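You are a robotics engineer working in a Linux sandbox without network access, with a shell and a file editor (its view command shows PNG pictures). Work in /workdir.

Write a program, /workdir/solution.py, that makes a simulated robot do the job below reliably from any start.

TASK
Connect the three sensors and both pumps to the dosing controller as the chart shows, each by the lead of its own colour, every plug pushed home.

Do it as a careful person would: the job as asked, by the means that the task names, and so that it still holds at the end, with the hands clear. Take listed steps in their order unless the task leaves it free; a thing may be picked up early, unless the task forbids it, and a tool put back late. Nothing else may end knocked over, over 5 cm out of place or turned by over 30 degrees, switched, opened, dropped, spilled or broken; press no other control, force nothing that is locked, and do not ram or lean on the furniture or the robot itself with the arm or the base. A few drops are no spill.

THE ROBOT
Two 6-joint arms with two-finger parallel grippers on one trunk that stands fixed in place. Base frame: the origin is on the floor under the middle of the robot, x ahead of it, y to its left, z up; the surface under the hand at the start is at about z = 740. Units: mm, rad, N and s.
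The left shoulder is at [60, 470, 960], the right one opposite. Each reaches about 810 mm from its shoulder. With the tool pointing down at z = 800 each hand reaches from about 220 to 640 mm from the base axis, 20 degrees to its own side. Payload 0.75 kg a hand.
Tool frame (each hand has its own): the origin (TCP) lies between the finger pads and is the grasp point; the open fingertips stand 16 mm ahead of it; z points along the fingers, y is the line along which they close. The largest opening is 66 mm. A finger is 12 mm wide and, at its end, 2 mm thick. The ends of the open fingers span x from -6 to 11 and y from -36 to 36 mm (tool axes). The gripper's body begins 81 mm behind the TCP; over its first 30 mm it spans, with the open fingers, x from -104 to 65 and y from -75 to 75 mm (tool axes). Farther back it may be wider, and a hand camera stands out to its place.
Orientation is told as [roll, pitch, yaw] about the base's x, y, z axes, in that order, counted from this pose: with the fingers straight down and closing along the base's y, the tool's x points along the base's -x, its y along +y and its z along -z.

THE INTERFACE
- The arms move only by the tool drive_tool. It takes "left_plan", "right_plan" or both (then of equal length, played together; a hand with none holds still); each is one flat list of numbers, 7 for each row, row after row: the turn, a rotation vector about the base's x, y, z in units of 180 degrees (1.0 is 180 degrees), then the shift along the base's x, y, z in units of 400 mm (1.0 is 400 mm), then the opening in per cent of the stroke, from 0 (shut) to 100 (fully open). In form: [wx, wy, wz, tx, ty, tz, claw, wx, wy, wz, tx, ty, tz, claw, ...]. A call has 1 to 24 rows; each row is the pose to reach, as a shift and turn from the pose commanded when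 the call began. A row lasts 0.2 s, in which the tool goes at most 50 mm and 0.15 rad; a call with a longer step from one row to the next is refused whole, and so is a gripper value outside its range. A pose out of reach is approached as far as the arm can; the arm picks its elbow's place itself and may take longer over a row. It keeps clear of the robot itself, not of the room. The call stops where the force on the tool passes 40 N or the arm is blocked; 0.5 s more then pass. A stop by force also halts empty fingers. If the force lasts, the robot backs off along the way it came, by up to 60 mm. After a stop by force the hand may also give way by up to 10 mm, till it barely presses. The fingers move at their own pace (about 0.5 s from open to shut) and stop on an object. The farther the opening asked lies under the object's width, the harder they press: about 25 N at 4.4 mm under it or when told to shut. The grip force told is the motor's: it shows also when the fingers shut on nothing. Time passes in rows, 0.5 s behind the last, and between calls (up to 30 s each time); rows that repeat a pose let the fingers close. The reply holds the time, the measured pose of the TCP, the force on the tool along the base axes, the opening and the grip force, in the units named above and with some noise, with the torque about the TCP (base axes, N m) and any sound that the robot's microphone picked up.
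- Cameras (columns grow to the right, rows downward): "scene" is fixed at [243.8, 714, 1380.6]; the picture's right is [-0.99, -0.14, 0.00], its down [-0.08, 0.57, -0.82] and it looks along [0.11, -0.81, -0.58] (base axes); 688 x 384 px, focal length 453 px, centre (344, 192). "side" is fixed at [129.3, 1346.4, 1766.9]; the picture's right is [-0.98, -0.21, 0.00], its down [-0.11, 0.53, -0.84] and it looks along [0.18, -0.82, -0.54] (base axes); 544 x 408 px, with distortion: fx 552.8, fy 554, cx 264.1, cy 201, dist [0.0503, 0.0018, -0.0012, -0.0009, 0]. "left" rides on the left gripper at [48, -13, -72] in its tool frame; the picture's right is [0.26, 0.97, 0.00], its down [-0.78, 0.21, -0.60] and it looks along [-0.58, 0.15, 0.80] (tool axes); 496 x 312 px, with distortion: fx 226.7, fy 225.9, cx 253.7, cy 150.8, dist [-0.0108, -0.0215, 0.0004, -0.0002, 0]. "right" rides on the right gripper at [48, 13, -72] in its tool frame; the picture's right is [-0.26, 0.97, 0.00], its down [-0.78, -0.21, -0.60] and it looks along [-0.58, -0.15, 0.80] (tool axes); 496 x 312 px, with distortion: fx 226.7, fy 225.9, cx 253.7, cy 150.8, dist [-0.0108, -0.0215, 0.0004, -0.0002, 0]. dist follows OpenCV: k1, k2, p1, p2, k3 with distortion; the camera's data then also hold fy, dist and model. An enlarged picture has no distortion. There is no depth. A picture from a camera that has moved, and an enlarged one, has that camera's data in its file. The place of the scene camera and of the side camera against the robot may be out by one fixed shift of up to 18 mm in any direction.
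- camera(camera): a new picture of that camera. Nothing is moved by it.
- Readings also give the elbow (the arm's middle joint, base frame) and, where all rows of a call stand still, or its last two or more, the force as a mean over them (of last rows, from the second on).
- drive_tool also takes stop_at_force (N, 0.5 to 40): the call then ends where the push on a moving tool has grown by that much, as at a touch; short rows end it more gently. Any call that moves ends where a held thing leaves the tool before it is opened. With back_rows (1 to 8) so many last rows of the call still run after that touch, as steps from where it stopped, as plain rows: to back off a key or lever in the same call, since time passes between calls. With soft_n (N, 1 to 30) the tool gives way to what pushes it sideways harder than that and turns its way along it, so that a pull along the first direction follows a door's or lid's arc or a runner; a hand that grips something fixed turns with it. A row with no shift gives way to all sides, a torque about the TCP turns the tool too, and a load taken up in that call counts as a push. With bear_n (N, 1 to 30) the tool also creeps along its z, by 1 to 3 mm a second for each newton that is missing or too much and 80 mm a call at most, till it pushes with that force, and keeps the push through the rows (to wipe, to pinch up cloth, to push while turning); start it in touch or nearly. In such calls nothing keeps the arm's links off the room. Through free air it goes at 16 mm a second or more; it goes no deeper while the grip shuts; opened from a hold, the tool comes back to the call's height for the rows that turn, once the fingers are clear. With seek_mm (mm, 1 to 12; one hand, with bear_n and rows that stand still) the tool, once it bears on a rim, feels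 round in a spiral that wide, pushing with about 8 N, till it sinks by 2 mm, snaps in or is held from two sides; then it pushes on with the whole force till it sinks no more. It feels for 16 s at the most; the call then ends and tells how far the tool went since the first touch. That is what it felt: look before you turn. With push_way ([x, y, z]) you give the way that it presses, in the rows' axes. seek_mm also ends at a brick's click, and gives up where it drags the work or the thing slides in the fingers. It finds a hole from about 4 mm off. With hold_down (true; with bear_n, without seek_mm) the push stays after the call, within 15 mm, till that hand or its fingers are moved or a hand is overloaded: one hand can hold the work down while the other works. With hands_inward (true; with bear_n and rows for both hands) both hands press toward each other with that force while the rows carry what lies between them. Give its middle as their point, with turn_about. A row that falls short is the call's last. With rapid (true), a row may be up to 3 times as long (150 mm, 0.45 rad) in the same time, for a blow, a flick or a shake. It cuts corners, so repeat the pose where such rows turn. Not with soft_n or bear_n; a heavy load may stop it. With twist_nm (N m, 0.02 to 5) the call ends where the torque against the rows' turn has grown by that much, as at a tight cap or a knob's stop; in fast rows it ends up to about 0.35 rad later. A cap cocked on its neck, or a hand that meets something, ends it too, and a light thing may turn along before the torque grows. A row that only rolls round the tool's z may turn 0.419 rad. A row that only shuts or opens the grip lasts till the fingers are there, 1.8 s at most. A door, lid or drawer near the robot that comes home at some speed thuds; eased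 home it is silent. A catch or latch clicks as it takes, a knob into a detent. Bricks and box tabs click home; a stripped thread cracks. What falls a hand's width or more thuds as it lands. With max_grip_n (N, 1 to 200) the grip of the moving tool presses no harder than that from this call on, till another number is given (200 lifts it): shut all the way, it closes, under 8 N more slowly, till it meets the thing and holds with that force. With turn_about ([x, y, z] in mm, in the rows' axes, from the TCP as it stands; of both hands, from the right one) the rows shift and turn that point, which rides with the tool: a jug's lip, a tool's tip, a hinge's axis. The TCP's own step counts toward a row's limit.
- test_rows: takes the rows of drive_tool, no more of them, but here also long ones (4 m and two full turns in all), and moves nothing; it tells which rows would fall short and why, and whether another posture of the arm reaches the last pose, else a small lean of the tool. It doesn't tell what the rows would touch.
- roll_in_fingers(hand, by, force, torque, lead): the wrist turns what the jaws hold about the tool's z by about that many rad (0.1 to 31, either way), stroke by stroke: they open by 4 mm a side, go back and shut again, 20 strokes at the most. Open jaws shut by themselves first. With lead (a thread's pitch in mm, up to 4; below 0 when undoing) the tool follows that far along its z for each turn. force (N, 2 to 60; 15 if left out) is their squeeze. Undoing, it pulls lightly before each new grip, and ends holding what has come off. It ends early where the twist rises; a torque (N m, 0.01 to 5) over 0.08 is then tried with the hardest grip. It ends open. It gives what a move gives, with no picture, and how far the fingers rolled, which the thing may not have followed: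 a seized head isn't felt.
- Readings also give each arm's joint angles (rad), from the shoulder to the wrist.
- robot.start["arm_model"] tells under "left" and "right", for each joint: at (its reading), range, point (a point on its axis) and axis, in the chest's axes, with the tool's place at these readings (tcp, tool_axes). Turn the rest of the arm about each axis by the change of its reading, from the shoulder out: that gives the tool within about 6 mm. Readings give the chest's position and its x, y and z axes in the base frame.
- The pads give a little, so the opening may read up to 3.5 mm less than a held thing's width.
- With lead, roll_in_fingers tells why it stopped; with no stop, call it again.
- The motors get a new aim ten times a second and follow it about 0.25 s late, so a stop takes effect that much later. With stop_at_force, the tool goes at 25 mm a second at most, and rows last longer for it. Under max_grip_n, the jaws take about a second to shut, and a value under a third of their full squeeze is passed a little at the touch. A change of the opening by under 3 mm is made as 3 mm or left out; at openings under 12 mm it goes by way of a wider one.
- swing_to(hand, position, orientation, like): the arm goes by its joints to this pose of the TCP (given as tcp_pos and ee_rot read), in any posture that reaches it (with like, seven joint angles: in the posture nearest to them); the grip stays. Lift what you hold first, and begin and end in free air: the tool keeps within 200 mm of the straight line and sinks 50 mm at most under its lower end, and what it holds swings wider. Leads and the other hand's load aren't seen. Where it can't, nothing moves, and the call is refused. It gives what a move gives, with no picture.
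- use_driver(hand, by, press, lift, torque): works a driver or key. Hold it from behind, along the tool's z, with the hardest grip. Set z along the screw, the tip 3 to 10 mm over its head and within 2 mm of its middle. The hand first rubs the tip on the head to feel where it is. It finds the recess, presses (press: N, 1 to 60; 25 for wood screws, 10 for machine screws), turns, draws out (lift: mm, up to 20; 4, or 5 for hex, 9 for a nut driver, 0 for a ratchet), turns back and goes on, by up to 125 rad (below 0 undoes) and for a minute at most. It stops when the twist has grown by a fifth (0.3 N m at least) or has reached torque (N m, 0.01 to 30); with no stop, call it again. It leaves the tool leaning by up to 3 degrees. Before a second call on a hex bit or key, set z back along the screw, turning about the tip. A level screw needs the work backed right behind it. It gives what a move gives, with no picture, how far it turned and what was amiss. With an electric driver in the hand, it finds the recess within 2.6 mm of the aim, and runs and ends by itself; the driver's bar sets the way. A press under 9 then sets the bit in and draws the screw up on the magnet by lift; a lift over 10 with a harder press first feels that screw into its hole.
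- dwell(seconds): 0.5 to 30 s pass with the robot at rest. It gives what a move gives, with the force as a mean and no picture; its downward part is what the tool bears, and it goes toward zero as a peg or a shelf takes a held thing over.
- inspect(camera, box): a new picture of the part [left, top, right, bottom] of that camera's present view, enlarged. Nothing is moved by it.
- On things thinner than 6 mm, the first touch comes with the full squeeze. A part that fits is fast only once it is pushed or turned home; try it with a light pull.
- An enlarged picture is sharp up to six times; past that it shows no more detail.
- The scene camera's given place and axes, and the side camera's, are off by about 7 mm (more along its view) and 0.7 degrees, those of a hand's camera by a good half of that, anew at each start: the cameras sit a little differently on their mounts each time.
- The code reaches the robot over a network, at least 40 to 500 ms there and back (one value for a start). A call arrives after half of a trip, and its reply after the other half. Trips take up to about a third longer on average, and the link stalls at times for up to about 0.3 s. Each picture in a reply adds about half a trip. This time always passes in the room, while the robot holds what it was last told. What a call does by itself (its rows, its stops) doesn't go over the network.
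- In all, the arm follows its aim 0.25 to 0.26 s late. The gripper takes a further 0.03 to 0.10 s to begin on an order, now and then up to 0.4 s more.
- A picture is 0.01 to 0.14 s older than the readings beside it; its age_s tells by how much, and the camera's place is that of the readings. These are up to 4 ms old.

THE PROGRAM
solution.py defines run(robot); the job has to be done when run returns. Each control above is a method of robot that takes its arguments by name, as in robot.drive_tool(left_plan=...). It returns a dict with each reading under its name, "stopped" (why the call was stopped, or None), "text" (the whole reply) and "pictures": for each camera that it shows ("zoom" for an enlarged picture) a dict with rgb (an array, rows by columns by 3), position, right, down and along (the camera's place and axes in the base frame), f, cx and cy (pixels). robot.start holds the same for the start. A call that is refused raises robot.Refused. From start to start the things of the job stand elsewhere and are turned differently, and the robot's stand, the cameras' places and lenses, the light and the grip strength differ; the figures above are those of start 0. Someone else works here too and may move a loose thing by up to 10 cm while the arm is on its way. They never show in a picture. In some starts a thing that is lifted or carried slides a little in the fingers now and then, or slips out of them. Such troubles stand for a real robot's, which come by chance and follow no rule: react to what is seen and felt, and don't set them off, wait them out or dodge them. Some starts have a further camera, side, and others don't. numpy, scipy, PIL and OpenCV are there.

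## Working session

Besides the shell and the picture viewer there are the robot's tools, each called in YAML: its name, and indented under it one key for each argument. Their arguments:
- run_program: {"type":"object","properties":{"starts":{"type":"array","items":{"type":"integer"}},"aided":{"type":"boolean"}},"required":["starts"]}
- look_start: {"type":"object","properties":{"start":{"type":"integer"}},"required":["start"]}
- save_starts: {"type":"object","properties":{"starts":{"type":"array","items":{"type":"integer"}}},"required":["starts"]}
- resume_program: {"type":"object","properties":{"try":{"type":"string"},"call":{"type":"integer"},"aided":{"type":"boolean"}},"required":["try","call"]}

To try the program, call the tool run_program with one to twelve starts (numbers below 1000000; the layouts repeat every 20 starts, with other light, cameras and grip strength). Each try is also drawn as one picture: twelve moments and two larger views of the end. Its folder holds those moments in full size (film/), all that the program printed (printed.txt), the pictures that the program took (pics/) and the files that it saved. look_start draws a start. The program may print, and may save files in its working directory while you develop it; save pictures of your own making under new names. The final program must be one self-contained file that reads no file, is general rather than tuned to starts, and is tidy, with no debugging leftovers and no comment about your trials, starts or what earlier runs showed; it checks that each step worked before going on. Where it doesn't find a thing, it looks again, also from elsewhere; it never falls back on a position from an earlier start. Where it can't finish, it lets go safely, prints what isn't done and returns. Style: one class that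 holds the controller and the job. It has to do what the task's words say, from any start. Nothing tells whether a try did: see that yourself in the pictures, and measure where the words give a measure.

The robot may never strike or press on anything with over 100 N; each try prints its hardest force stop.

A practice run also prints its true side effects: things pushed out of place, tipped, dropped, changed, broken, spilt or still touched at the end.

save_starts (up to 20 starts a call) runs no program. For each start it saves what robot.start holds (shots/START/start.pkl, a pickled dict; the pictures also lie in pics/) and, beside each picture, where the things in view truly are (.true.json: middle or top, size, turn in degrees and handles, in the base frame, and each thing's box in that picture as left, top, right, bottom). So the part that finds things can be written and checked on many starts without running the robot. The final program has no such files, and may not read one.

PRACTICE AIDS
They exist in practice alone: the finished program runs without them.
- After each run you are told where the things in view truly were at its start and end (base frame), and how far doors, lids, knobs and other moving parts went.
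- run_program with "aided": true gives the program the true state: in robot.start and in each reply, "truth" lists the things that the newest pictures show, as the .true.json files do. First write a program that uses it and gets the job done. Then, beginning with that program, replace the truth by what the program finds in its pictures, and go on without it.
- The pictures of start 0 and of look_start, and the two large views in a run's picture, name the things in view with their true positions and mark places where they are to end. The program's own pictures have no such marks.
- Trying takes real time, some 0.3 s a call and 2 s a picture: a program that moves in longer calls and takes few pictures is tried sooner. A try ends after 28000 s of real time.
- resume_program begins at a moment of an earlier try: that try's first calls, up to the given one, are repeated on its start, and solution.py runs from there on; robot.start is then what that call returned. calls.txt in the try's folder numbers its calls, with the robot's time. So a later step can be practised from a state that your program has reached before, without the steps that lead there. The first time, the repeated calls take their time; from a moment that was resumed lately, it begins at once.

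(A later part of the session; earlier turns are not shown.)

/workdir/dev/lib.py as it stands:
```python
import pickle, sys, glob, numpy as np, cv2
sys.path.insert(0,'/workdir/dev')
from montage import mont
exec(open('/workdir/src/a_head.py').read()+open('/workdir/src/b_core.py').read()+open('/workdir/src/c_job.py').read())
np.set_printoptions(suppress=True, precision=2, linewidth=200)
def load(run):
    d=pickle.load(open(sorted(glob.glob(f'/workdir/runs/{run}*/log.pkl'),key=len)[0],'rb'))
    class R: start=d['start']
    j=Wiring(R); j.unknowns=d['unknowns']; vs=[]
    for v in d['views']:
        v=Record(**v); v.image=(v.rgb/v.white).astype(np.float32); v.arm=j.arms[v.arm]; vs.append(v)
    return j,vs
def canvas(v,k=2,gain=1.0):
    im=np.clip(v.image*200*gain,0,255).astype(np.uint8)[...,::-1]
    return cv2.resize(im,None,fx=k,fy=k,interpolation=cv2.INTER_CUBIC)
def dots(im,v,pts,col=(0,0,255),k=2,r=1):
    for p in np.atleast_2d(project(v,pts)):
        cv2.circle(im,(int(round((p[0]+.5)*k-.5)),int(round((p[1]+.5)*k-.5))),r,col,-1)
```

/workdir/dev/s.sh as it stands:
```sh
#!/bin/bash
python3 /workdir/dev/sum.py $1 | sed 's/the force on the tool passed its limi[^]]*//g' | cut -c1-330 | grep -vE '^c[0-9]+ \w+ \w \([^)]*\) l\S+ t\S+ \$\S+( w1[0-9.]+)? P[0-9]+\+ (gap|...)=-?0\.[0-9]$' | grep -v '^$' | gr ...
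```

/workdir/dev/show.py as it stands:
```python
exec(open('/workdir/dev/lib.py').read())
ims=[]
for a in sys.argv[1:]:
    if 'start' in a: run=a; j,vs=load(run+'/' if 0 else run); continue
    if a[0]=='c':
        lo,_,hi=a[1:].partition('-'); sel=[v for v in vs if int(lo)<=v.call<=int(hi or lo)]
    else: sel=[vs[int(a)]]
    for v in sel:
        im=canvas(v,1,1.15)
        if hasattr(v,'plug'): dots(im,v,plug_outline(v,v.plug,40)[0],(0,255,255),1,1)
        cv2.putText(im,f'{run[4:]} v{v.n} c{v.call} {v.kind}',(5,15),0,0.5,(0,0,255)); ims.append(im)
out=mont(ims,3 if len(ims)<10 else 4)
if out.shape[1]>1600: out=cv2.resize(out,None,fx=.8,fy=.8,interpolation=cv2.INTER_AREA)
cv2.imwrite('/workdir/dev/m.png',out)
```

run_program:
  starts: [40,41,42,43,44,45,48,49]

```text
start 40: the program ran to its end; ended at 861 s after 551 calls; force stops 1, the hardest at 40 N; side effects: none; picture: runs/028_start40/film.png
truly, at the start (base frame, mm): blue lead middle [322.0, 122.0, 744.0]; blue plug middle [255.0, -3.0, 747.0], turned 136.0 degrees; blue plug middle [294.0, -11.0, 747.0], turned -164.0 degrees; yellow lead middle [344.0, 140.0, 745.0]; yellow plug middle [347.0, 0.0, 747.0], turned -61.0 degrees; yellow plug middle [385.0, 7.0, 747.0], turned -67.0 degrees; green lead middle [400.0, 178.0, 745.0]; green plug middle [438.0, 44.0, 747.0], turned 14.0 degrees; green plug middle [477.0, 61.0, 747.0], turned 26.0 degrees; purple lead middle [377.0, -227.0, 743.0]; purple plug middle [314.0, -103.0, 747.0], turned 117.0 degrees; purple plug middle [353.0, -94.0, 747.0], turned -50.0 degrees; red lead middle [438.0, -288.0, 744.0]; red plug middle [439.0, -151.0, 747.0], turned -129.0 degrees; red plug middle [478.0, -157.0, 747.0], turned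 177.0 degrees
truly, at the end (base frame, mm): blue lead middle [424.0, 182.0, 779.0]; blue plug middle [518.0, 100.0, 785.0], turned 95.0 degrees; blue plug middle [518.0, 325.0, 785.0], turned 94.0 degrees; yellow lead middle [421.0, 150.0, 768.0]; yellow plug middle [518.0, 55.0, 785.0], turned 143.0 degrees; yellow plug middle [518.0, 262.0, 785.0], turned 149.0 degrees; green lead middle [410.0, 149.0, 757.0]; green plug middle [518.0, 11.0, 785.0], turned 89.0 degrees; green plug middle [518.0, 199.0, 785.0], turned -137.0 degrees; purple lead middle [387.0, -133.0, 761.0]; purple plug middle [515.0, -50.0, 785.0], turned 96.0 degrees; purple plug middle [515.0, -210.0, 785.0], turned -75.0 degrees; red lead middle [395.0, -209.0, 759.0]; red plug middle [516.0, -100.0, 785.0], turned 167.0 degrees; red plug middle [516.0, -305.0, 785.0], turned -90.0 degrees
connect: the plug has slipped out
connect: the plug has slipped out
connect: the plug has slipped out
connect: the plug can't be made out between the fingers
all ten plugs are home

start 41: the program ran to its end; ended at 881 s after 613 calls; force stops 3, the hardest at 40 N; side effects: none; picture: runs/028_start41/film.png
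truly, at the start (base frame, mm): blue lead middle [354.0, 343.0, 743.0]; blue plug middle [305.0, 212.0, 747.0], turned -129.0 degrees; blue plug middle [344.0, 204.0, 747.0], turned -100.0 degrees; yellow lead middle [459.0, 349.0, 743.0]; yellow plug middle [392.0, 227.0, 747.0], turned -96.0 degrees; yellow plug middle [429.0, 213.0, 747.0], turned -82.0 degrees; green lead middle [561.0, 267.0, 779.0]; green plug middle [499.0, 163.0, 747.0], turned 172.0 degrees; green plug middle [532.0, 140.0, 747.0], turned 122.0 degrees; purple lead middle [350.0, -136.0, 744.0]; purple plug middle [368.0, -1.0, 747.0], turned 17.0 degrees; purple plug middle [407.0, -10.0, 747.0], turned -120.0 degrees; red lead middle [396.0, -31.0, 743.0]; red plug middle [420.0, 105.0, 747.0], turned 69.0 degrees; red plug middle [457.0, 90.0, 747.0], turned -105.0 degrees
truly, at the end (base frame, mm): blue lead middle [468.0, 341.0, 759.0]; blue plug middle [568.0, 200.0, 785.0], turned 168.0 degrees; blue plug middle [567.0, 425.0, 785.0], turned -121.0 degrees; yellow lead middle [467.0, 244.0, 785.0]; yellow plug middle [568.0, 155.0, 785.0], turned -86.0 degrees; yellow plug middle [567.0, 362.0, 785.0], turned -82.0 degrees; green lead middle [461.0, 229.0, 767.0]; green plug middle [568.0, 110.0, 785.0], turned -90.0 degrees; green plug middle [568.0, 299.0, 785.0], turned -119.0 degrees; purple lead middle [500.0, -79.0, 790.0]; purple plug middle [566.0, -110.0, 785.0], turned 44.0 degrees; purple plug middle [564.0, 47.0, 786.0], turned -87.0 degrees; red lead middle [494.0, -107.0, 771.0]; red plug middle [565.0, 0.0, 785.0], turned -91.0 degrees; red plug middle [565.0, -204.0, 785.0], turned 162.0 degrees
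connect: the plug has slipped out
connect: the plug has slipped out
connect: the plug has slipped out
connect: something is in the way of the fingers
connect: stopped in row 5 (left hand): the force on the tool passed its limit at 40 N (the readings are from after the stop); the commanded pose is now the measured one
all ten plugs are home

start 42: the program ran to its end; ended at 1173 s after 759 calls; force stops 0; side effects: none; picture: runs/028_start42/film.png
truly, at the start (base frame, mm): blue lead middle [314.0, 190.0, 743.0]; blue plug middle [257.0, 62.0, 747.0], turned -131.0 degrees; blue plug middle [296.0, 53.0, 747.0], turned 142.0 degrees; yellow lead middle [397.0, 246.0, 743.0]; yellow plug middle [357.0, 116.0, 747.0], turned -92.0 degrees; yellow plug middle [393.0, 104.0, 747.0], turned 88.0 degrees; green lead middle [434.0, 147.0, 743.0]; green plug middle [420.0, 6.0, 747.0], turned -141.0 degrees; green plug middle [459.0, 16.0, 747.0], turned -115.0 degrees; purple lead middle [392.0, -184.0, 743.0]; purple plug middle [302.0, -80.0, 747.0], turned 0.0 degrees; purple plug middle [335.0, -59.0, 747.0], turned 9.0 degrees; red lead middle [506.0, -173.0, 780.0]; red plug middle [444.0, -68.0, 747.0], turned 20.0 degrees; red plug middle [481.0, -51.0, 747.0], turned 23.0 degrees
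truly, at the end (base frame, mm): blue lead middle [400.0, 213.0, 759.0]; blue plug middle [518.0, 100.0, 785.0], turned -26.0 degrees; blue plug middle [518.0, 325.0, 785.0], turned -22.0 degrees; yellow lead middle [399.0, 172.0, 757.0]; yellow plug middle [518.0, 55.0, 785.0], turned 88.0 degrees; yellow plug middle [518.0, 262.0, 785.0], turned -30.0 degrees; green lead middle [393.0, 163.0, 752.0]; green plug middle [485.0, 14.0, 747.0], turned 82.0 degrees; green plug middle [518.0, 199.0, 785.0], turned -98.0 degrees; purple lead middle [392.0, -136.0, 771.0]; purple plug middle [515.0, -50.0, 785.0], turned 96.0 degrees; purple plug middle [516.0, -210.0, 785.0], turned -22.0 degrees; red lead middle [395.0, -213.0, 781.0]; red plug middle [516.0, -305.0, 785.0], turned 90.0 degrees; red plug middle [437.0, -111.0, 757.0], turned -177.0 degrees
connect: the plug has slipped out
connect: the plug has slipped out
connect: something is in the way of the fingers
connect: the plug has slipped out
connect: the plug has turned too far in the fingers
connect: the plug is no longer where it was
connect: the plug is no longer where it was
connect: the plug is no longer where it was
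connect: the plug is no longer where it was
connect: the plug is no longer where it was
connect: the plug is no longer where it was
connect: the plug is no longer where it was
connect: the plug is no longer where it was
connect: the plug is no longer where it was
connect: the plug is no longer where it was
connect: the plug is no longer where it was
connect: the plug is no longer where it was
connect: the plug is no longer where it was
connect: the plug is no longer where it was
connect: the plug is no longer where it was
connect: the plug is no longer where it was
connect: the plug is no longer where it was
connect: the plug is no longer where it was
connect: the plug is no longer where it was
connect: the plug is no longer where it was
connect: the plug is no longer where it was
connect: the plug is no longer where it was
connect: the plug is no longer where it was
connect: the plug is no longer where it was
connect: the plug is no longer where it was
connect: the plug is no longer where it was
connect: the plug is no longer where it was
connect: the plug is no longer where it was
connect: the plug is no longer where it was
connect: the plug is no longer where it was
connect: the plug is no longer where it was
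connect: the plug is no longer where it was
not done: the green lead is not home in the controller
not done: the red lead is not home in the controller

start 43: the program ran to its end; ended at 1123 s after 629 calls; force stops 1, the hardest at 40 N; side effects: none; picture: runs/028_start43/film.png
truly, at the start (base frame, mm): blue lead middle [390.0, 69.0, 748.0]; blue plug middle [295.0, -31.0, 747.0], turned 53.0 degrees; blue plug middle [328.0, -54.0, 747.0], turned 42.0 degrees; yellow lead middle [306.0, 219.0, 743.0]; yellow plug middle [335.0, 83.0, 747.0], turned -52.0 degrees; yellow plug middle [372.0, 96.0, 747.0], turned -163.0 degrees; green lead middle [453.0, 158.0, 743.0]; green plug middle [452.0, 19.0, 747.0], turned 104.0 degrees; green plug middle [492.0, 24.0, 747.0], turned -78.0 degrees; purple lead middle [321.0, -290.0, 743.0]; purple plug middle [294.0, -155.0, 747.0], turned -29.0 degrees; purple plug middle [334.0, -153.0, 747.0], turned -21.0 degrees; red lead middle [390.0, -191.0, 743.0]; red plug middle [426.0, -56.0, 747.0], turned 67.0 degrees; red plug middle [458.0, -80.0, 747.0], turned 24.0 degrees
truly, at the end (base frame, mm): blue lead middle [431.0, 176.0, 771.0]; blue plug middle [512.0, 51.0, 785.0], turned 96.0 degrees; blue plug middle [518.0, 275.0, 785.0], turned -25.0 degrees; yellow lead middle [393.0, 117.0, 760.0]; yellow plug middle [518.0, 5.0, 785.0], turned 90.0 degrees; yellow plug middle [518.0, 212.0, 785.0], turned 122.0 degrees; green lead middle [406.0, 119.0, 751.0]; green plug middle [502.0, -31.0, 747.0], turned -43.0 degrees; green plug middle [518.0, 149.0, 785.0], turned 109.0 degrees; purple lead middle [387.0, -182.0, 763.0]; purple plug middle [516.0, -100.0, 786.0], turned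 -165.0 degrees; purple plug middle [516.0, -260.0, 785.0], turned -135.0 degrees; red lead middle [395.0, -271.0, 761.0]; red plug middle [516.0, -150.0, 785.0], turned -159.0 degrees; red plug middle [516.0, -355.0, 785.0], turned -96.0 degrees
connect: the plug has slipped out
connect: the plug has slipped out
connect: the plug has slipped out
connect: the plug has slipped out
next plug: no loose plug was seen clearly
next plug: no loose plug was seen clearly
connect: the plug is no longer where it was
connect: the plug is no longer where it was
next plug: no loose plug was seen clearly
not done: the blue lead is not home in the controller
not done: the green lead is not home in the controller

start 44: the program ran to its end; ended at 963 s after 662 calls; force stops 0; side effects: none; picture: runs/028_start44/film.png
truly, at the start (base frame, mm): blue lead middle [313.0, 72.0, 745.0]; blue plug middle [207.0, -18.0, 747.0], turned 52.0 degrees; blue plug middle [239.0, -42.0, 747.0], turned 40.0 degrees; yellow lead middle [255.0, 273.0, 743.0]; yellow plug middle [304.0, 143.0, 747.0], turned -63.0 degrees; yellow plug middle [339.0, 162.0, 747.0], turned -64.0 degrees; green lead middle [440.0, 132.0, 743.0]; green plug middle [380.0, 17.0, 747.0], turned -113.0 degrees; green plug middle [411.0, -7.0, 747.0], turned 83.0 degrees; purple lead middle [389.0, -282.0, 743.0]; purple plug middle [381.0, -145.0, 747.0], turned -16.0 degrees; purple plug middle [421.0, -149.0, 747.0], turned 23.0 degrees; red lead middle [379.0, -216.0, 743.0]; red plug middle [355.0, -83.0, 747.0], turned -175.0 degrees; red plug middle [394.0, -79.0, 747.0], turned 178.0 degrees
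truly, at the end (base frame, mm): blue lead middle [378.0, 208.0, 768.0]; blue plug middle [468.0, 100.0, 785.0], turned 175.0 degrees; blue plug middle [468.0, 325.0, 785.0], turned -87.0 degrees; yellow lead middle [342.0, 151.0, 760.0]; yellow plug middle [468.0, 55.0, 785.0], turned -161.0 degrees; yellow plug middle [468.0, 262.0, 785.0], turned 122.0 degrees; green lead middle [348.0, 108.0, 764.0]; green plug middle [468.0, 10.0, 785.0], turned -90.0 degrees; green plug middle [468.0, 199.0, 785.0], turned -90.0 degrees; purple lead middle [340.0, -142.0, 758.0]; purple plug middle [466.0, -50.0, 785.0], turned -152.0 degrees; purple plug middle [466.0, -210.0, 785.0], turned 44.0 degrees; red lead middle [395.0, -171.0, 770.0]; red plug middle [466.0, -304.0, 785.0], turned -90.0 degrees; red plug middle [466.0, -100.0, 786.0], turned 14.0 degrees
connect: the plug has slipped out
connect: the plug has slipped out
connect: the plug has turned too far in the fingers
connect: the plug has slipped out
connect: the cord can't be gripped
connect: the plug can't be made out between the fingers
tug: stopped in row 13 (left hand): the held thing left the tool; the commanded pose is now the measured one
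all ten plugs are home

start 45: the program ran to its end; ended at 875 s after 593 calls; force stops 0; side effects: none; picture: runs/028_start45/film.png
truly, at the start (base frame, mm): blue lead middle [298.0, 221.0, 743.0]; blue plug middle [276.0, 85.0, 747.0], turned -170.0 degrees; blue plug middle [316.0, 81.0, 747.0], turned 101.0 degrees; yellow lead middle [380.0, 314.0, 743.0]; yellow plug middle [332.0, 184.0, 747.0], turned -88.0 degrees; yellow plug middle [371.0, 175.0, 747.0], turned -73.0 degrees; green lead middle [460.0, 185.0, 743.0]; green plug middle [419.0, 56.0, 747.0], turned -134.0 degrees; green plug middle [457.0, 43.0, 747.0], turned 87.0 degrees; purple lead middle [385.0, -249.0, 743.0]; purple plug middle [339.0, -119.0, 747.0], turned -21.0 degrees; purple plug middle [379.0, -112.0, 747.0], turned 5.0 degrees; red lead middle [406.0, -141.0, 743.0]; red plug middle [367.0, -8.0, 747.0], turned 120.0 degrees; red plug middle [405.0, -21.0, 747.0], turned 20.0 degrees
truly, at the end (base frame, mm): blue lead middle [393.0, 250.0, 763.0]; blue plug middle [518.0, 150.0, 785.0], turned 70.0 degrees; blue plug middle [518.0, 375.0, 785.0], turned 160.0 degrees; yellow lead middle [395.0, 204.0, 758.0]; yellow plug middle [518.0, 105.0, 785.0], turned 118.0 degrees; yellow plug middle [518.0, 312.0, 785.0], turned 121.0 degrees; green lead middle [430.0, 200.0, 771.0]; green plug middle [518.0, 60.0, 785.0], turned -90.0 degrees; green plug middle [518.0, 249.0, 785.0], turned 105.0 degrees; purple lead middle [408.0, -103.0, 765.0]; purple plug middle [515.0, 0.0, 785.0], turned 87.0 degrees; purple plug middle [516.0, -160.0, 785.0], turned -171.0 degrees; red lead middle [446.0, -188.0, 769.0]; red plug middle [515.0, -50.0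, 786.0], turned 106.0 degrees; red plug middle [516.0, -255.0, 786.0], turned -103.0 degrees
connect: the plug has slipped out
connect: the plug has slipped out
connect: the plug has slipped out
connect: the plug has slipped out
all ten plugs are home

start 48: the program ran to its end; ended at 884 s after 511 calls; force stops 0; side effects: none; picture: runs/028_start48/film.png
truly, at the start (base frame, mm): blue lead middle [308.0, 136.0, 743.0]; blue plug middle [300.0, 0.0, 747.0], turned 151.0 degrees; blue plug middle [340.0, -2.0, 747.0], turned 141.0 degrees; yellow lead middle [452.0, 219.0, 745.0]; yellow plug middle [346.0, 131.0, 747.0], turned -108.0 degrees; yellow plug middle [377.0, 99.0, 747.0], turned -123.0 degrees; green lead middle [468.0, 186.0, 743.0]; green plug middle [435.0, 46.0, 747.0], turned 13.0 degrees; green plug middle [473.0, 52.0, 747.0], turned -18.0 degrees; purple lead middle [279.0, -216.0, 743.0]; purple plug middle [319.0, -85.0, 747.0], turned -58.0 degrees; purple plug middle [355.0, -102.0, 747.0], turned -49.0 degrees; red lead middle [484.0, -205.0, 743.0]; red plug middle [445.0, -78.0, 747.0], turned 119.0 degrees; red plug middle [483.0, -65.0, 747.0], turned 96.0 degrees
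truly, at the end (base frame, mm): blue lead middle [394.0, 206.0, 762.0]; blue plug middle [518.0, 100.0, 785.0], turned 117.0 degrees; blue plug middle [518.0, 325.0, 785.0], turned -86.0 degrees; yellow lead middle [458.0, 193.0, 764.0]; yellow plug middle [518.0, 55.0, 785.0], turned 90.0 degrees; yellow plug middle [518.0, 262.0, 785.0], turned 11.0 degrees; green lead middle [464.0, 162.0, 760.0]; green plug middle [518.0, 10.0, 785.0], turned 89.0 degrees; green plug middle [518.0, 199.0, 785.0], turned 144.0 degrees; purple lead middle [390.0, -155.0, 764.0]; purple plug middle [516.0, -50.0, 785.0], turned 89.0 degrees; purple plug middle [516.0, -210.0, 785.0], turned -87.0 degrees; red lead middle [418.0, -205.0, 765.0]; red plug middle [516.0, -100.0, 785.0], turned -96.0 degrees; red plug middle [516.0, -305.0, 785.0], turned -22.0 degrees
connect: the plug has slipped out
connect: the plug has slipped out
connect: the plug has slipped out
connect: the plug has slipped out
all ten plugs are home

start 49: the program ran to its end; ended at 986 s after 620 calls; force stops 3, the hardest at 40 N; side effects: none; picture: runs/028_start49/film.png
truly, at the start (base frame, mm): blue lead middle [338.0, 195.0, 747.0]; blue plug middle [254.0, 85.0, 747.0], turned 55.0 degrees; blue plug middle [289.0, 66.0, 747.0], turned -107.0 degrees; yellow lead middle [323.0, 278.0, 743.0]; yellow plug middle [346.0, 141.0, 747.0], turned -167.0 degrees; yellow plug middle [383.0, 152.0, 747.0], turned -49.0 degrees; green lead middle [387.0, 148.0, 743.0]; green plug middle [434.0, 15.0, 747.0], turned -161.0 degrees; green plug middle [468.0, 36.0, 747.0], turned -122.0 degrees; purple lead middle [278.0, -158.0, 743.0]; purple plug middle [325.0, -29.0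, 747.0], turned -60.0 degrees; purple plug middle [360.0, -48.0, 747.0], turned -52.0 degrees; red lead middle [403.0, -252.0, 743.0]; red plug middle [446.0, -122.0, 747.0], turned -120.0 degrees; red plug middle [482.0, -140.0, 747.0], turned -127.0 degrees
truly, at the end (base frame, mm): blue lead middle [394.0, 208.0, 765.0]; blue plug middle [518.0, 100.0, 785.0], turned -105.0 degrees; blue plug middle [518.0, 325.0, 785.0], turned -90.0 degrees; yellow lead middle [397.0, 164.0, 756.0]; yellow plug middle [518.0, 55.0, 785.0], turned 96.0 degrees; yellow plug middle [518.0, 262.0, 785.0], turned 22.0 degrees; green lead middle [403.0, 141.0, 760.0]; green plug middle [518.0, 10.0, 785.0], turned 90.0 degrees; green plug middle [518.0, 199.0, 785.0], turned -96.0 degrees; purple lead middle [387.0, -131.0, 762.0]; purple plug middle [516.0, -50.0, 785.0], turned 90.0 degrees; purple plug middle [516.0, -210.0, 785.0], turned 114.0 degrees; red lead middle [391.0, -201.0, 762.0]; red plug middle [516.0, -100.0, 785.0], turned -74.0 degrees; red plug middle [515.0, -305.0, 786.0], turned -104.0 degrees
connect: the plug has slipped out
connect: the plug has slipped out
connect: the plug has slipped out
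connect: the plug has slipped out
all ten plugs are home
```

```bash
cd /workdir; dev/s.sh 028 | awk '!/no longer where/ || n++<6' | cut -c1-300
```

```text
===== 028_start40
c33 red r (472,-158 h80 c0.0) l-16 t17 $3.2 [[FAULT lift c44]] [XX c52 t78.8 measure_held: the plug has slipped out]
c89 grc l (433,49 h-71 c0.0) l0 t27 $2.1 [[FAULT front c107]] [XX c110 t169.8 press: the plug has slipped out]
c182 pud r (349,-96 h107 c0.0) l0 t22 $0.8 [[FAULT push c202]] P6+ gap=0.4
c279 blc l (262,9 h-122 c0.0) l0 t22 $0.9 [[FAULT slide c289]] P8+ gap=-0.7
c346 red r (459,-153 h87 c0.0) l-8 t27 $2.1 [[FAULT carry c357]] [XX c364 t568.1 measure_held: the plug has slipped out]
CHECK c397 t617.2 red=-0.4 pud=-0.1 rec=-0.6 puc=-0.7 grc=inf yec=-0.6 blc=-0.8 grd=-0.2 yed=-0.1 bld=0.0
c420 grc l (467,59 h-60 c1.1) l0 t27 $6.2 [XX c431 t667.5 measure_held: the plug can't be made out between the fingers] [LAY c432 grc] [! c437 t680.5 ['heard: pop']]
c440 grc l (435,19 h-69 c0.0) l0 t17 $4.6 [!40N] P10+ grc=-0.3
CHECK c472 t741.7 bld=0.1 yed=-0.2 grd=-0.2 blc=-0.3 yec=inf grc=-0.6 puc=-0.7 rec=-0.6 pud=-0.1 red=-0.4
END plugged 10 setbacks {'red': 2, 'green': 2} calls 552 t 861.1 wall 1314 cpu 46
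===== 028_start41
c31 grd l (529,143 h-123 c0.0) l32 t17 $9.6 [[FAULT lift c44]] [XX c52 t71.9 measure_held: the plug has slipped out]
c89 yec l (394,241 h-102 c0.0) l0 t22 $0.9 [[FAULT front c106]] [XX c109 t151.6 press: the plug has slipped out]
c113 rec l (420,111 h73 c0.0) l-8 t27 $4.6 [!40N] P7+ gap=-0.0
c144 red r (458,98 h75 c0.0) l-24 t32 $7.1 P8+ gap=-1.1
c179 pud r (413,-3 h96 c0.0) l0 t27 $1.6 [[FAULT push c198]] [XX c202 t283.1 press: the plug has slipped out]
c207 grd l (507,162 h-118 c0.2) l24 t27 $4.9 [XX c214 t306.3 pick: something is in the way of the fingers]
c249 blc l (307,225 h-92 c0.0) l0 t22 $1.0 [[FAULT slide c259]] P8+ gap=-0.7
c313 grc l (471,202 h-141 c0.0) l8 t22 $2.0 [CAUGHT v79] [TUG c323 gr(471,201,746 h-141 q1.00 c0.0)] [tug left [500.9 399.5 755. ] to [500.9 519.5 755. ] length 232]
c346 puc r (548,-62 h42 c0.0) l-32 t27 $19.3 [LAY c358 puc]
c366 puc l (371,4 h77 c0.0) l-24 t22 $9.9 w15.1 [!40N] P7- [!40N] [XX c393 t567.3 move: stopped in row 5 (left hand): ] [LAY c394 puc]
c434 grc N (560,293 h-82 c0.0) None [TUG c434 gr(560,293,746 h-82 q0.91 c0.0*)] [tug left [493.2 473.9 755. ] to [343.2 473.9 755. ] length 200]
CHECK c483 t700.8 bld=0.9 yed=0.4 grd=0.1 blc=-0.5 yec=inf grc=-0.2 puc=-0.5 rec=1.4 [AGAIN c499 rec 1.4] rec=-0.5 pud=inf red=-0.4
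CHECK c592 t853.3 bld=0.8 yed=0.7 grd=0.2 blc=-0.4 yec=0.0 grc=-0.2 puc=0.5 rec=-0.3 pud=-1.0 red=-0.6
END plugged 10 setbacks {'green': 2.5, 'yellow': 1, 'purple': 2} calls 614 t 880.9 wall 1552 cpu 48
===== 028_start42
c39 red r (481,-46 h114 c0.0) l-32 t17 $9.6 w15.3 [[FAULT lift c50]] [XX c58 t86.0 measure_held: the plug has slipped out]
c96 grc l (421,31 h-86 c0.0) l0 t27 $1.9 [[FAULT front c114]] [XX c117 t172.3 press: the plug has slipped out]
c189 pud r (336,-56 h122 c0.0) l0 t22 $0.8 [[FAULT push c209]] P7+ gap=-0.3
c283 blc l (255,57 h-107 c0.0) l0 t22 $0.9 [[FAULT slide c295]] P9+ gap=-0.5
c320 red r (461,-57 h114 c1.7) l-24 t27 $5.5 [XX c327 t490.4 pick: something is in the way of the fingers]
c331 rec r (441,-68 h114 c0.0) l-8 t17 $1.9 [[FAULT carry c344]] [XX c351 t526.2 measure_held: the plug has slipped out]
c355 rec r (472,-51 h83 c0.0) l-16 t32 $6.1 w15.0 P5- [SHED c380] P8- P10- [SHED c421] [XX c429 t645.4 line_up: the plug has turned too far in the fingers] [LAY c430 rec]
c439 red r (439,-135 h48 c0.0) l0 t17 $3.0 P7+ gap=None
c472 rec r (440,-104 h152 c0.0) l-16 t22 $5.8 [XX c474 t717.9 close_look: the plug is no longer where it was]
c478 rec r (441,-103 h153 c0.0) l-16 t17 $8.1 [XX c480 t727.8 close_look: the plug is no longer where it was]
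c486 rec r (440,-104 h152 c0.0) l-16 t22 $9.8 [XX c488 t741.3 close_look: the plug is no longer where it was]
c494 rec r (440,-104 h151 c0.0) l-16 t22 $11.6 [XX c496 t754.5 close_look: the plug is no longer where it was]
c500 rec r (440,-103 h152 c0.0) l0 t-12 $13.0 [XX c502 t764.5 close_look: the plug is no longer where it was]
c508 rec r (440,-104 h152 c0.0) l0 t2 $13.1 [XX c510 t776.9 close_look: the plug is no longer where it was]
CHECK c718 t1112.4 red=None red=-0.0 pud=0.0 puc=0.2 grc=inf yec=-0.4 blc=-0.6 grd=-0.1 yed=-0.3 bld=-0.1
CHECK c740 t1145.3 bld=-0.1 yed=-0.3 grd=-0.1 blc=-0.4 yec=-0.4 puc=0.2 pud=-0.0 red=None red=-0.1
END plugged 8 setbacks {'red': 36, 'green': 1} calls 760 t 1173.2 wall 1859 cpu 75
===== 028_start43
c33 red r (459,-83 h53 c0.0) l0 t22 $0.8 [[FAULT lift c44]] [XX c52 t81.5 measure_held: the plug has slipped out]
c89 grc l (454,22 h-81 c0.0) l8 t27 $4.0 [[FAULT front c107]] [XX c110 t180.6 press: the plug has slipped out]
c179 blc l (307,16 h-116 c0.0) l0 t22 $1.5 [[FAULT push c199]] [!40N] [XX c203 t335.8 press: the plug has slipped out]
c267 pud r (333,-155 h75 c0.0) l8 t22 $1.2 [[FAULT slide c278]] P7+ gap=-0.5
c331 yec l (337,82 h-64 c0.0) l-8 t22 $3.2 [[FAULT carry c343]] [XX c350 t568.8 measure_held: the plug has slipped out]
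c354 yec l (483,6 h-38 c0.6) l0 t32 $1.6 P11+ gap=-0.2 [XX c426 t699.5 choose: no loose plug was seen clearly] [XX c508 t869.9 choose: no loose plug was seen clearly]
CHECK c593 t1067.4 red=-0.5 pud=-0.3 rec=-0.5 puc=-0.5 grc=inf yec=-0.3 grd=0.2 yed=0.6 bld=0.1
CHECK c612 t1095.0 bld=0.1 yed=0.5 grd=0.0 yec=-0.2 puc=-0.7 rec=-0.5 pud=-0.3 red=-0.5
END plugged 8 setbacks {'red': 1, 'green': 1, 'blue': 3, 'yellow': 1} calls 630 t 1122.9 wall 1377 cpu 55
===== 028_start44
c33 red r (397,-76 h91 c0.0) l0 t22 $0.8 [[FAULT lift c43]] [XX c51 t69.7 measure_held: the plug has slipped out]
c89 grd l (416,-3 h-127 c0.0) l24 t17 $4.8 w15.5 [[FAULT front c108]] [XX c111 t153.4 press: the plug has slipped out]
c179 grc l (388,37 h-102 c0.0) l8 t27 $2.2 [[FAULT push c200]] P3- [SHED c206] [XX c214 t294.4 line_up: the plug has turned too far in the fingers] [LAY c215 grc]
c223 puc r (385,-144 h86 c0.0) l0 t22 $1.4 w14.4 P5- [SHED c248] P8+ gap=-0.4
c309 bld l (237,-36 h-109 c0.0) l-8 t22 $1.5 [[FAULT slide c319]] P8+ gap=-0.3
c378 grc r (345,84 h83 c0.0) l0 t27 $1.9 [[FAULT carry c389]] [XX c396 t566.4 measure_held: the plug has slipped out]
c400 rec l (435,-80 h-176 c0.1) l32 t-12 $22.6 [TUG c404 re(435,-79,746 h-175 q0.93 c0.1C*)] [XX c408 t593.2 tug: the cord can't be gripped]
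c410 rec r (434,-79 h-175 c0.0) l16 t-12 $17.4 [! c415 t603.9 ['heard: pop']] [LAY c423 rec]
c433 rec r (386,-99 h178 c0.2) l-8 t17 $3.8 [XX c445 t649.5 measure_held: the plug can't be made out between the fingers] [LAY c446 rec]
CHECK c519 t748.8 red=-0.3 pud=-0.1 rec=-0.8 puc=inf grc=-0.4 yec=0.1 blc=-0.5 grd=inf yed=-0.1 bld=-0.2
c575 grd N (466,170 h69 c0.0) None [TUG c575 gr(466,170,747 h69 q0.99 c0.0*)] [tug left [378.8  94.4 756.4] to [258.8  64.4 756.4] length 152] [! c588 t850.0 ['stopped in row 13 (left hand): the held thing left the tool; the commanded pose is now the ] [XX c588 t850.0 move: stopped in row 13 (left h
c593 grd l (412,123 h73 c0.0) l-16 t27 $3.5 [TUG c595 gr(412,123,747 h73 q0.65 c0.8C*)] [tug left [387.3  39.1 755. ] to [327.3 -20.9 755. ] length 88]
END plugged 10 setbacks {'red': 3, 'green': 4.5} calls 663 t 962.7 wall 1823 cpu 58
===== 028_start45
c35 red r (410,-18 h71 c0.0) l0 t22 $0.8 [[FAULT lift c45]] [XX c53 t77.0 measure_held: the plug has slipped out]
c93 grc l (426,80 h-102 c0.0) l0 t27 $1.2 [[FAULT front c111]] [XX c114 t171.5 press: the plug has slipped out]
c187 blc l (277,92 h-90 c0.0) l-8 t22 $1.3 [[FAULT push c206]] [XX c210 t318.2 press: the plug has slipped out]
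c217 red r (403,-16 h73 c0.0) l8 t32 $2.1 P7+ gap=-1.0
c277 puc r (343,-115 h101 c0.0) l0 t27 $2.7 [[FAULT slide c289]] P8+ gap=-0.6
c348 rec r (373,-10 h79 c0.1) l0 t22 $2.7 [[FAULT carry c359]] [XX c366 t552.8 measure_held: the plug has slipped out]
CHECK c400 t602.6 red=-0.7 pud=-0.1 rec=-1.1 puc=0.4 grc=inf yec=-0.2 blc=inf grd=-0.0 yed=0.1 bld=0.1
c458 grc l (498,67 h-74 c0.3) l24 t22 $10.5 [CAUGHT v118] [TUG c468 gr(498,70,747 h-74 q0.73 c0.0)] [tug left [433.7 188.  755. ] to [313.7 188.  755. ] length 136] [! c479 t716.3 ['heard: pop']]
CHECK c515 t765.2 bld=0.2 yed=0.2 grd=0.1 blc=inf yec=0.4 grc=-0.4 puc=0.7 rec=-1.1 pud=-0.2 red=-0.7
CHECK c572 t844.1 bld=0.2 yed=0.2 grd=0.1 blc=-0.5 yec=0.6 grc=-0.3 puc=0.6 rec=-1.1 pud=-0.1 red=-0.7
END plugged 10 setbacks {'red': 2, 'green': 1, 'blue': 1} calls 594 t 875.1 wall 1338 cpu 50
===== 028_start48
c33 red r (484,-63 h108 c0.0) l-32 t27 $10.0 w15.5 [[FAULT lift c44]] [XX c52 t93.3 measure_held: the plug has slipped out]
c89 grc l (437,50 h-96 c0.0) l0 t27 $2.1 [[FAULT front c106]] [XX c109 t196.1 press: the plug has slipped out]
c180 bld l (343,0 h-92 c0.0) l0 t22 $0.8 [[FAULT push c200]] [XX c204 t365.8 press: the plug has slipped out]
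c272 pud r (360,-99 h64 c0.0) l8 t22 $1.6 [[FAULT slide c283]] P9+ gap=-0.4
c342 blc l (305,14 h-88 c0.0) l0 t22 $0.9 [[FAULT carry c354]] [XX c361 t630.9 measure_held: the plug has slipped out]
CHECK c395 t685.6 bld=inf yed=-0.1 grd=0.0 blc=-0.3 yec=0.3 grc=inf puc=-0.5 rec=-0.4 pud=-0.5 red=0.0
END plugged 10 setbacks {'red': 1, 'green': 1, 'blue': 2} calls 512 t 884.0 wall 1149 cpu 41
===== 028_start49
c39 red r (483,-146 h63 c0.0) l-16 t17 $3.2 [[FAULT lift c52]] [XX c60 t95.0 measure_held: the plug has slipped out]
c98 grc l (434,12 h-65 c0.0) l0 t27 $2.3 [[FAULT front c116]] [XX c119 t189.9 press: the plug has slipped out]
c123 yed l (385,149 h-70 c0.0) l-8 t22 $1.2 P12- [SHED c154] [!40N] P10- [!40N] P8- [SHED c189] [!40N] P11+ gap=-0.3
c250 red r (471,-134 h68 c0.0) l-8 t27 $2.6 [[FAULT push c272]] [XX c276 t441.8 press: the plug has slipped out]
c346 bld l (278,75 h-109 c0.0) l0 t22 $0.8 [[FAULT slide c356]] P12+ gap=-0.1
c418 blc l (245,93 h-120 c0.0) l0 t22 $0.9 [[FAULT carry c431]] [XX c438 t699.6 measure_held: the plug has slipped out]
CHECK c476 t757.9 bld=0.0 yed=-0.0 grd=-0.0 blc=-0.4 yec=-0.3 grc=inf puc=-0.5 rec=-0.3 pud=-0.4 red=inf
c504 grc l (462,74 h-53 c0.2) l16 t22 $6.1 w14.3 [CAUGHT v118] [TUG c516 gr(463,75,746 h-54 q0.95 c0.4)] [tug left [390.7 170.7 755. ] to [390.7 260.7 755. ] length 120]
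c571 red r (498,-316 h-23 c0.0) l0 t27 $3.2 P7+ red=-1.2
CHECK c599 t952.8 red=-1.0 pud=-0.4 rec=-0.4 puc=-0.2 grc=-0.2 yec=0.5 blc=0.0 grd=0.0 yed=-0.0 bld=0.2
END plugged 10 setbacks {'red': 2, 'green': 1, 'blue': 1} calls 621 t 986.1 wall 1487 cpu 47
```

```bash
cd /workdir; python3 dev/show.py 028_start42 c470-490; cp dev/m.png dev/m1.png; grep -nE 'table v|PLAN|XX|CHECK' runs/028_start43/dbg.txt | sed -n '/c354/,$p' | cut -c1-130 | uniq -f3 | head -70; ls runs/028_start41/film | tail -4
```

```text
393:PLAN c354 t576.7 yec left ye(483,6,750 h-38 q0.86 c0.6*) lean 0 tilt 32 cost 1.6
432:  table v94
470:XX c426 t699.5 choose: no loose plug was seen clearly
472:  table v110
488:  table v116 bl(524,96,747 h-2 q0.56 c0.0)
491:  table v117
508:  table v124 bl(528,97,747 h21 q0.46 c0.0)
511:  table v125
553:XX c508 t869.9 choose: no loose plug was seen clearly
555:  table v142
566:  table v146 bl(508,43,747 h-5 q0.46 c0.3*)
567:PLAN c522 t902.9 blc left bl(508,43,747 h-5 q0.46 c0.3*) lean -8 tilt 32 cost 2.7
569:XX c525 t911.7 close_look: the plug is no longer where it was
573:  table v148
585:  table v153 bl(507,44,747 h-6 q0.49 c0.1*)
586:PLAN c542 t944.9 blc left bl(507,44,747 h-6 q0.49 c0.1*) lean -8 tilt 32 cost 4.4
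588:XX c545 t953.5 close_look: the plug is no longer where it was
592:  table v155
634:XX c593 t1067.4 choose: no loose plug was seen clearly
635:CHECK c593 t1067.4
08_518s.png
09_677s.png
10_754s.png
11_881s.png
```

View /workdir/dev/m1.png

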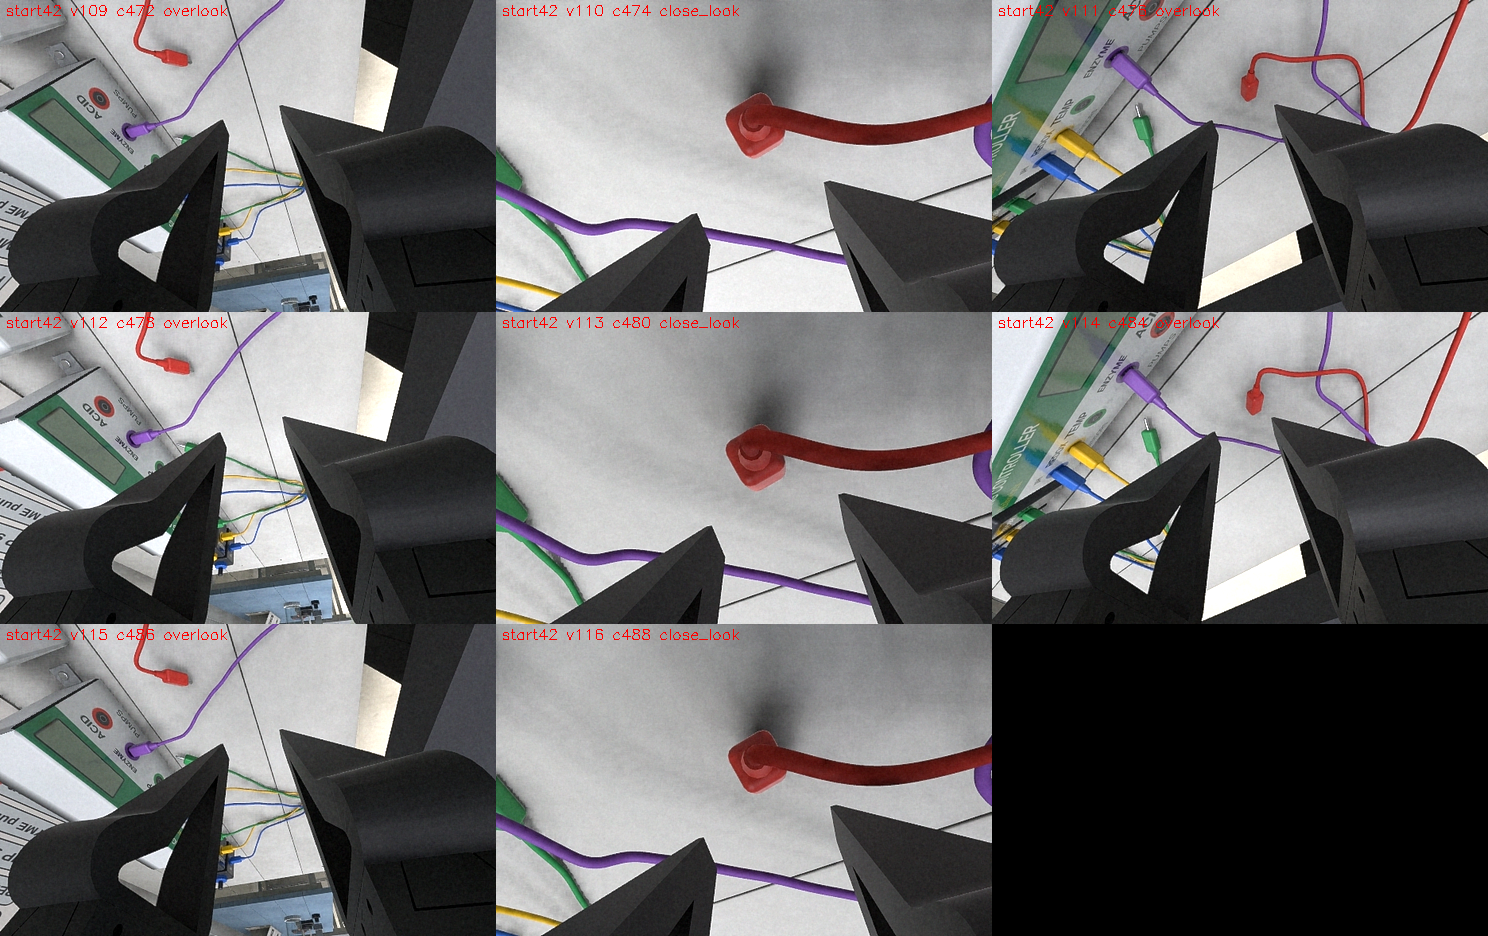

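```bash
cd /workdir; python3 dev/show.py 028_start43 94 95 96 97 98 99 100 101 102 103 104 105; cp dev/m.png dev/m1.png; grep -E 'HOME.*puc' runs/028_start41/dbg.txt; python3 dev/show.py 028_start41 $(grep -E 'HOME.*(puc|rec|pud)' runs/028_start41/dbg.txt | tail -6 | sed 's/ HOME v\([0-9]*\).*/\1/')
```

```text
 HOME v98 puc -0.4 q0.79 ring 18 [0.4 0.4 0. ] [ 1.1  0.3 -1.1]
 HOME v116 puc -0.5 q0.74 ring 15 [ 0.5  0.3 -0.1] [-0.6  0.1 -1. ]
 HOME v144 puc 0.5 q0.81 ring 24 [-0.3 -2.5 -1.5] [ 1.8 -3.1  7.8]
```

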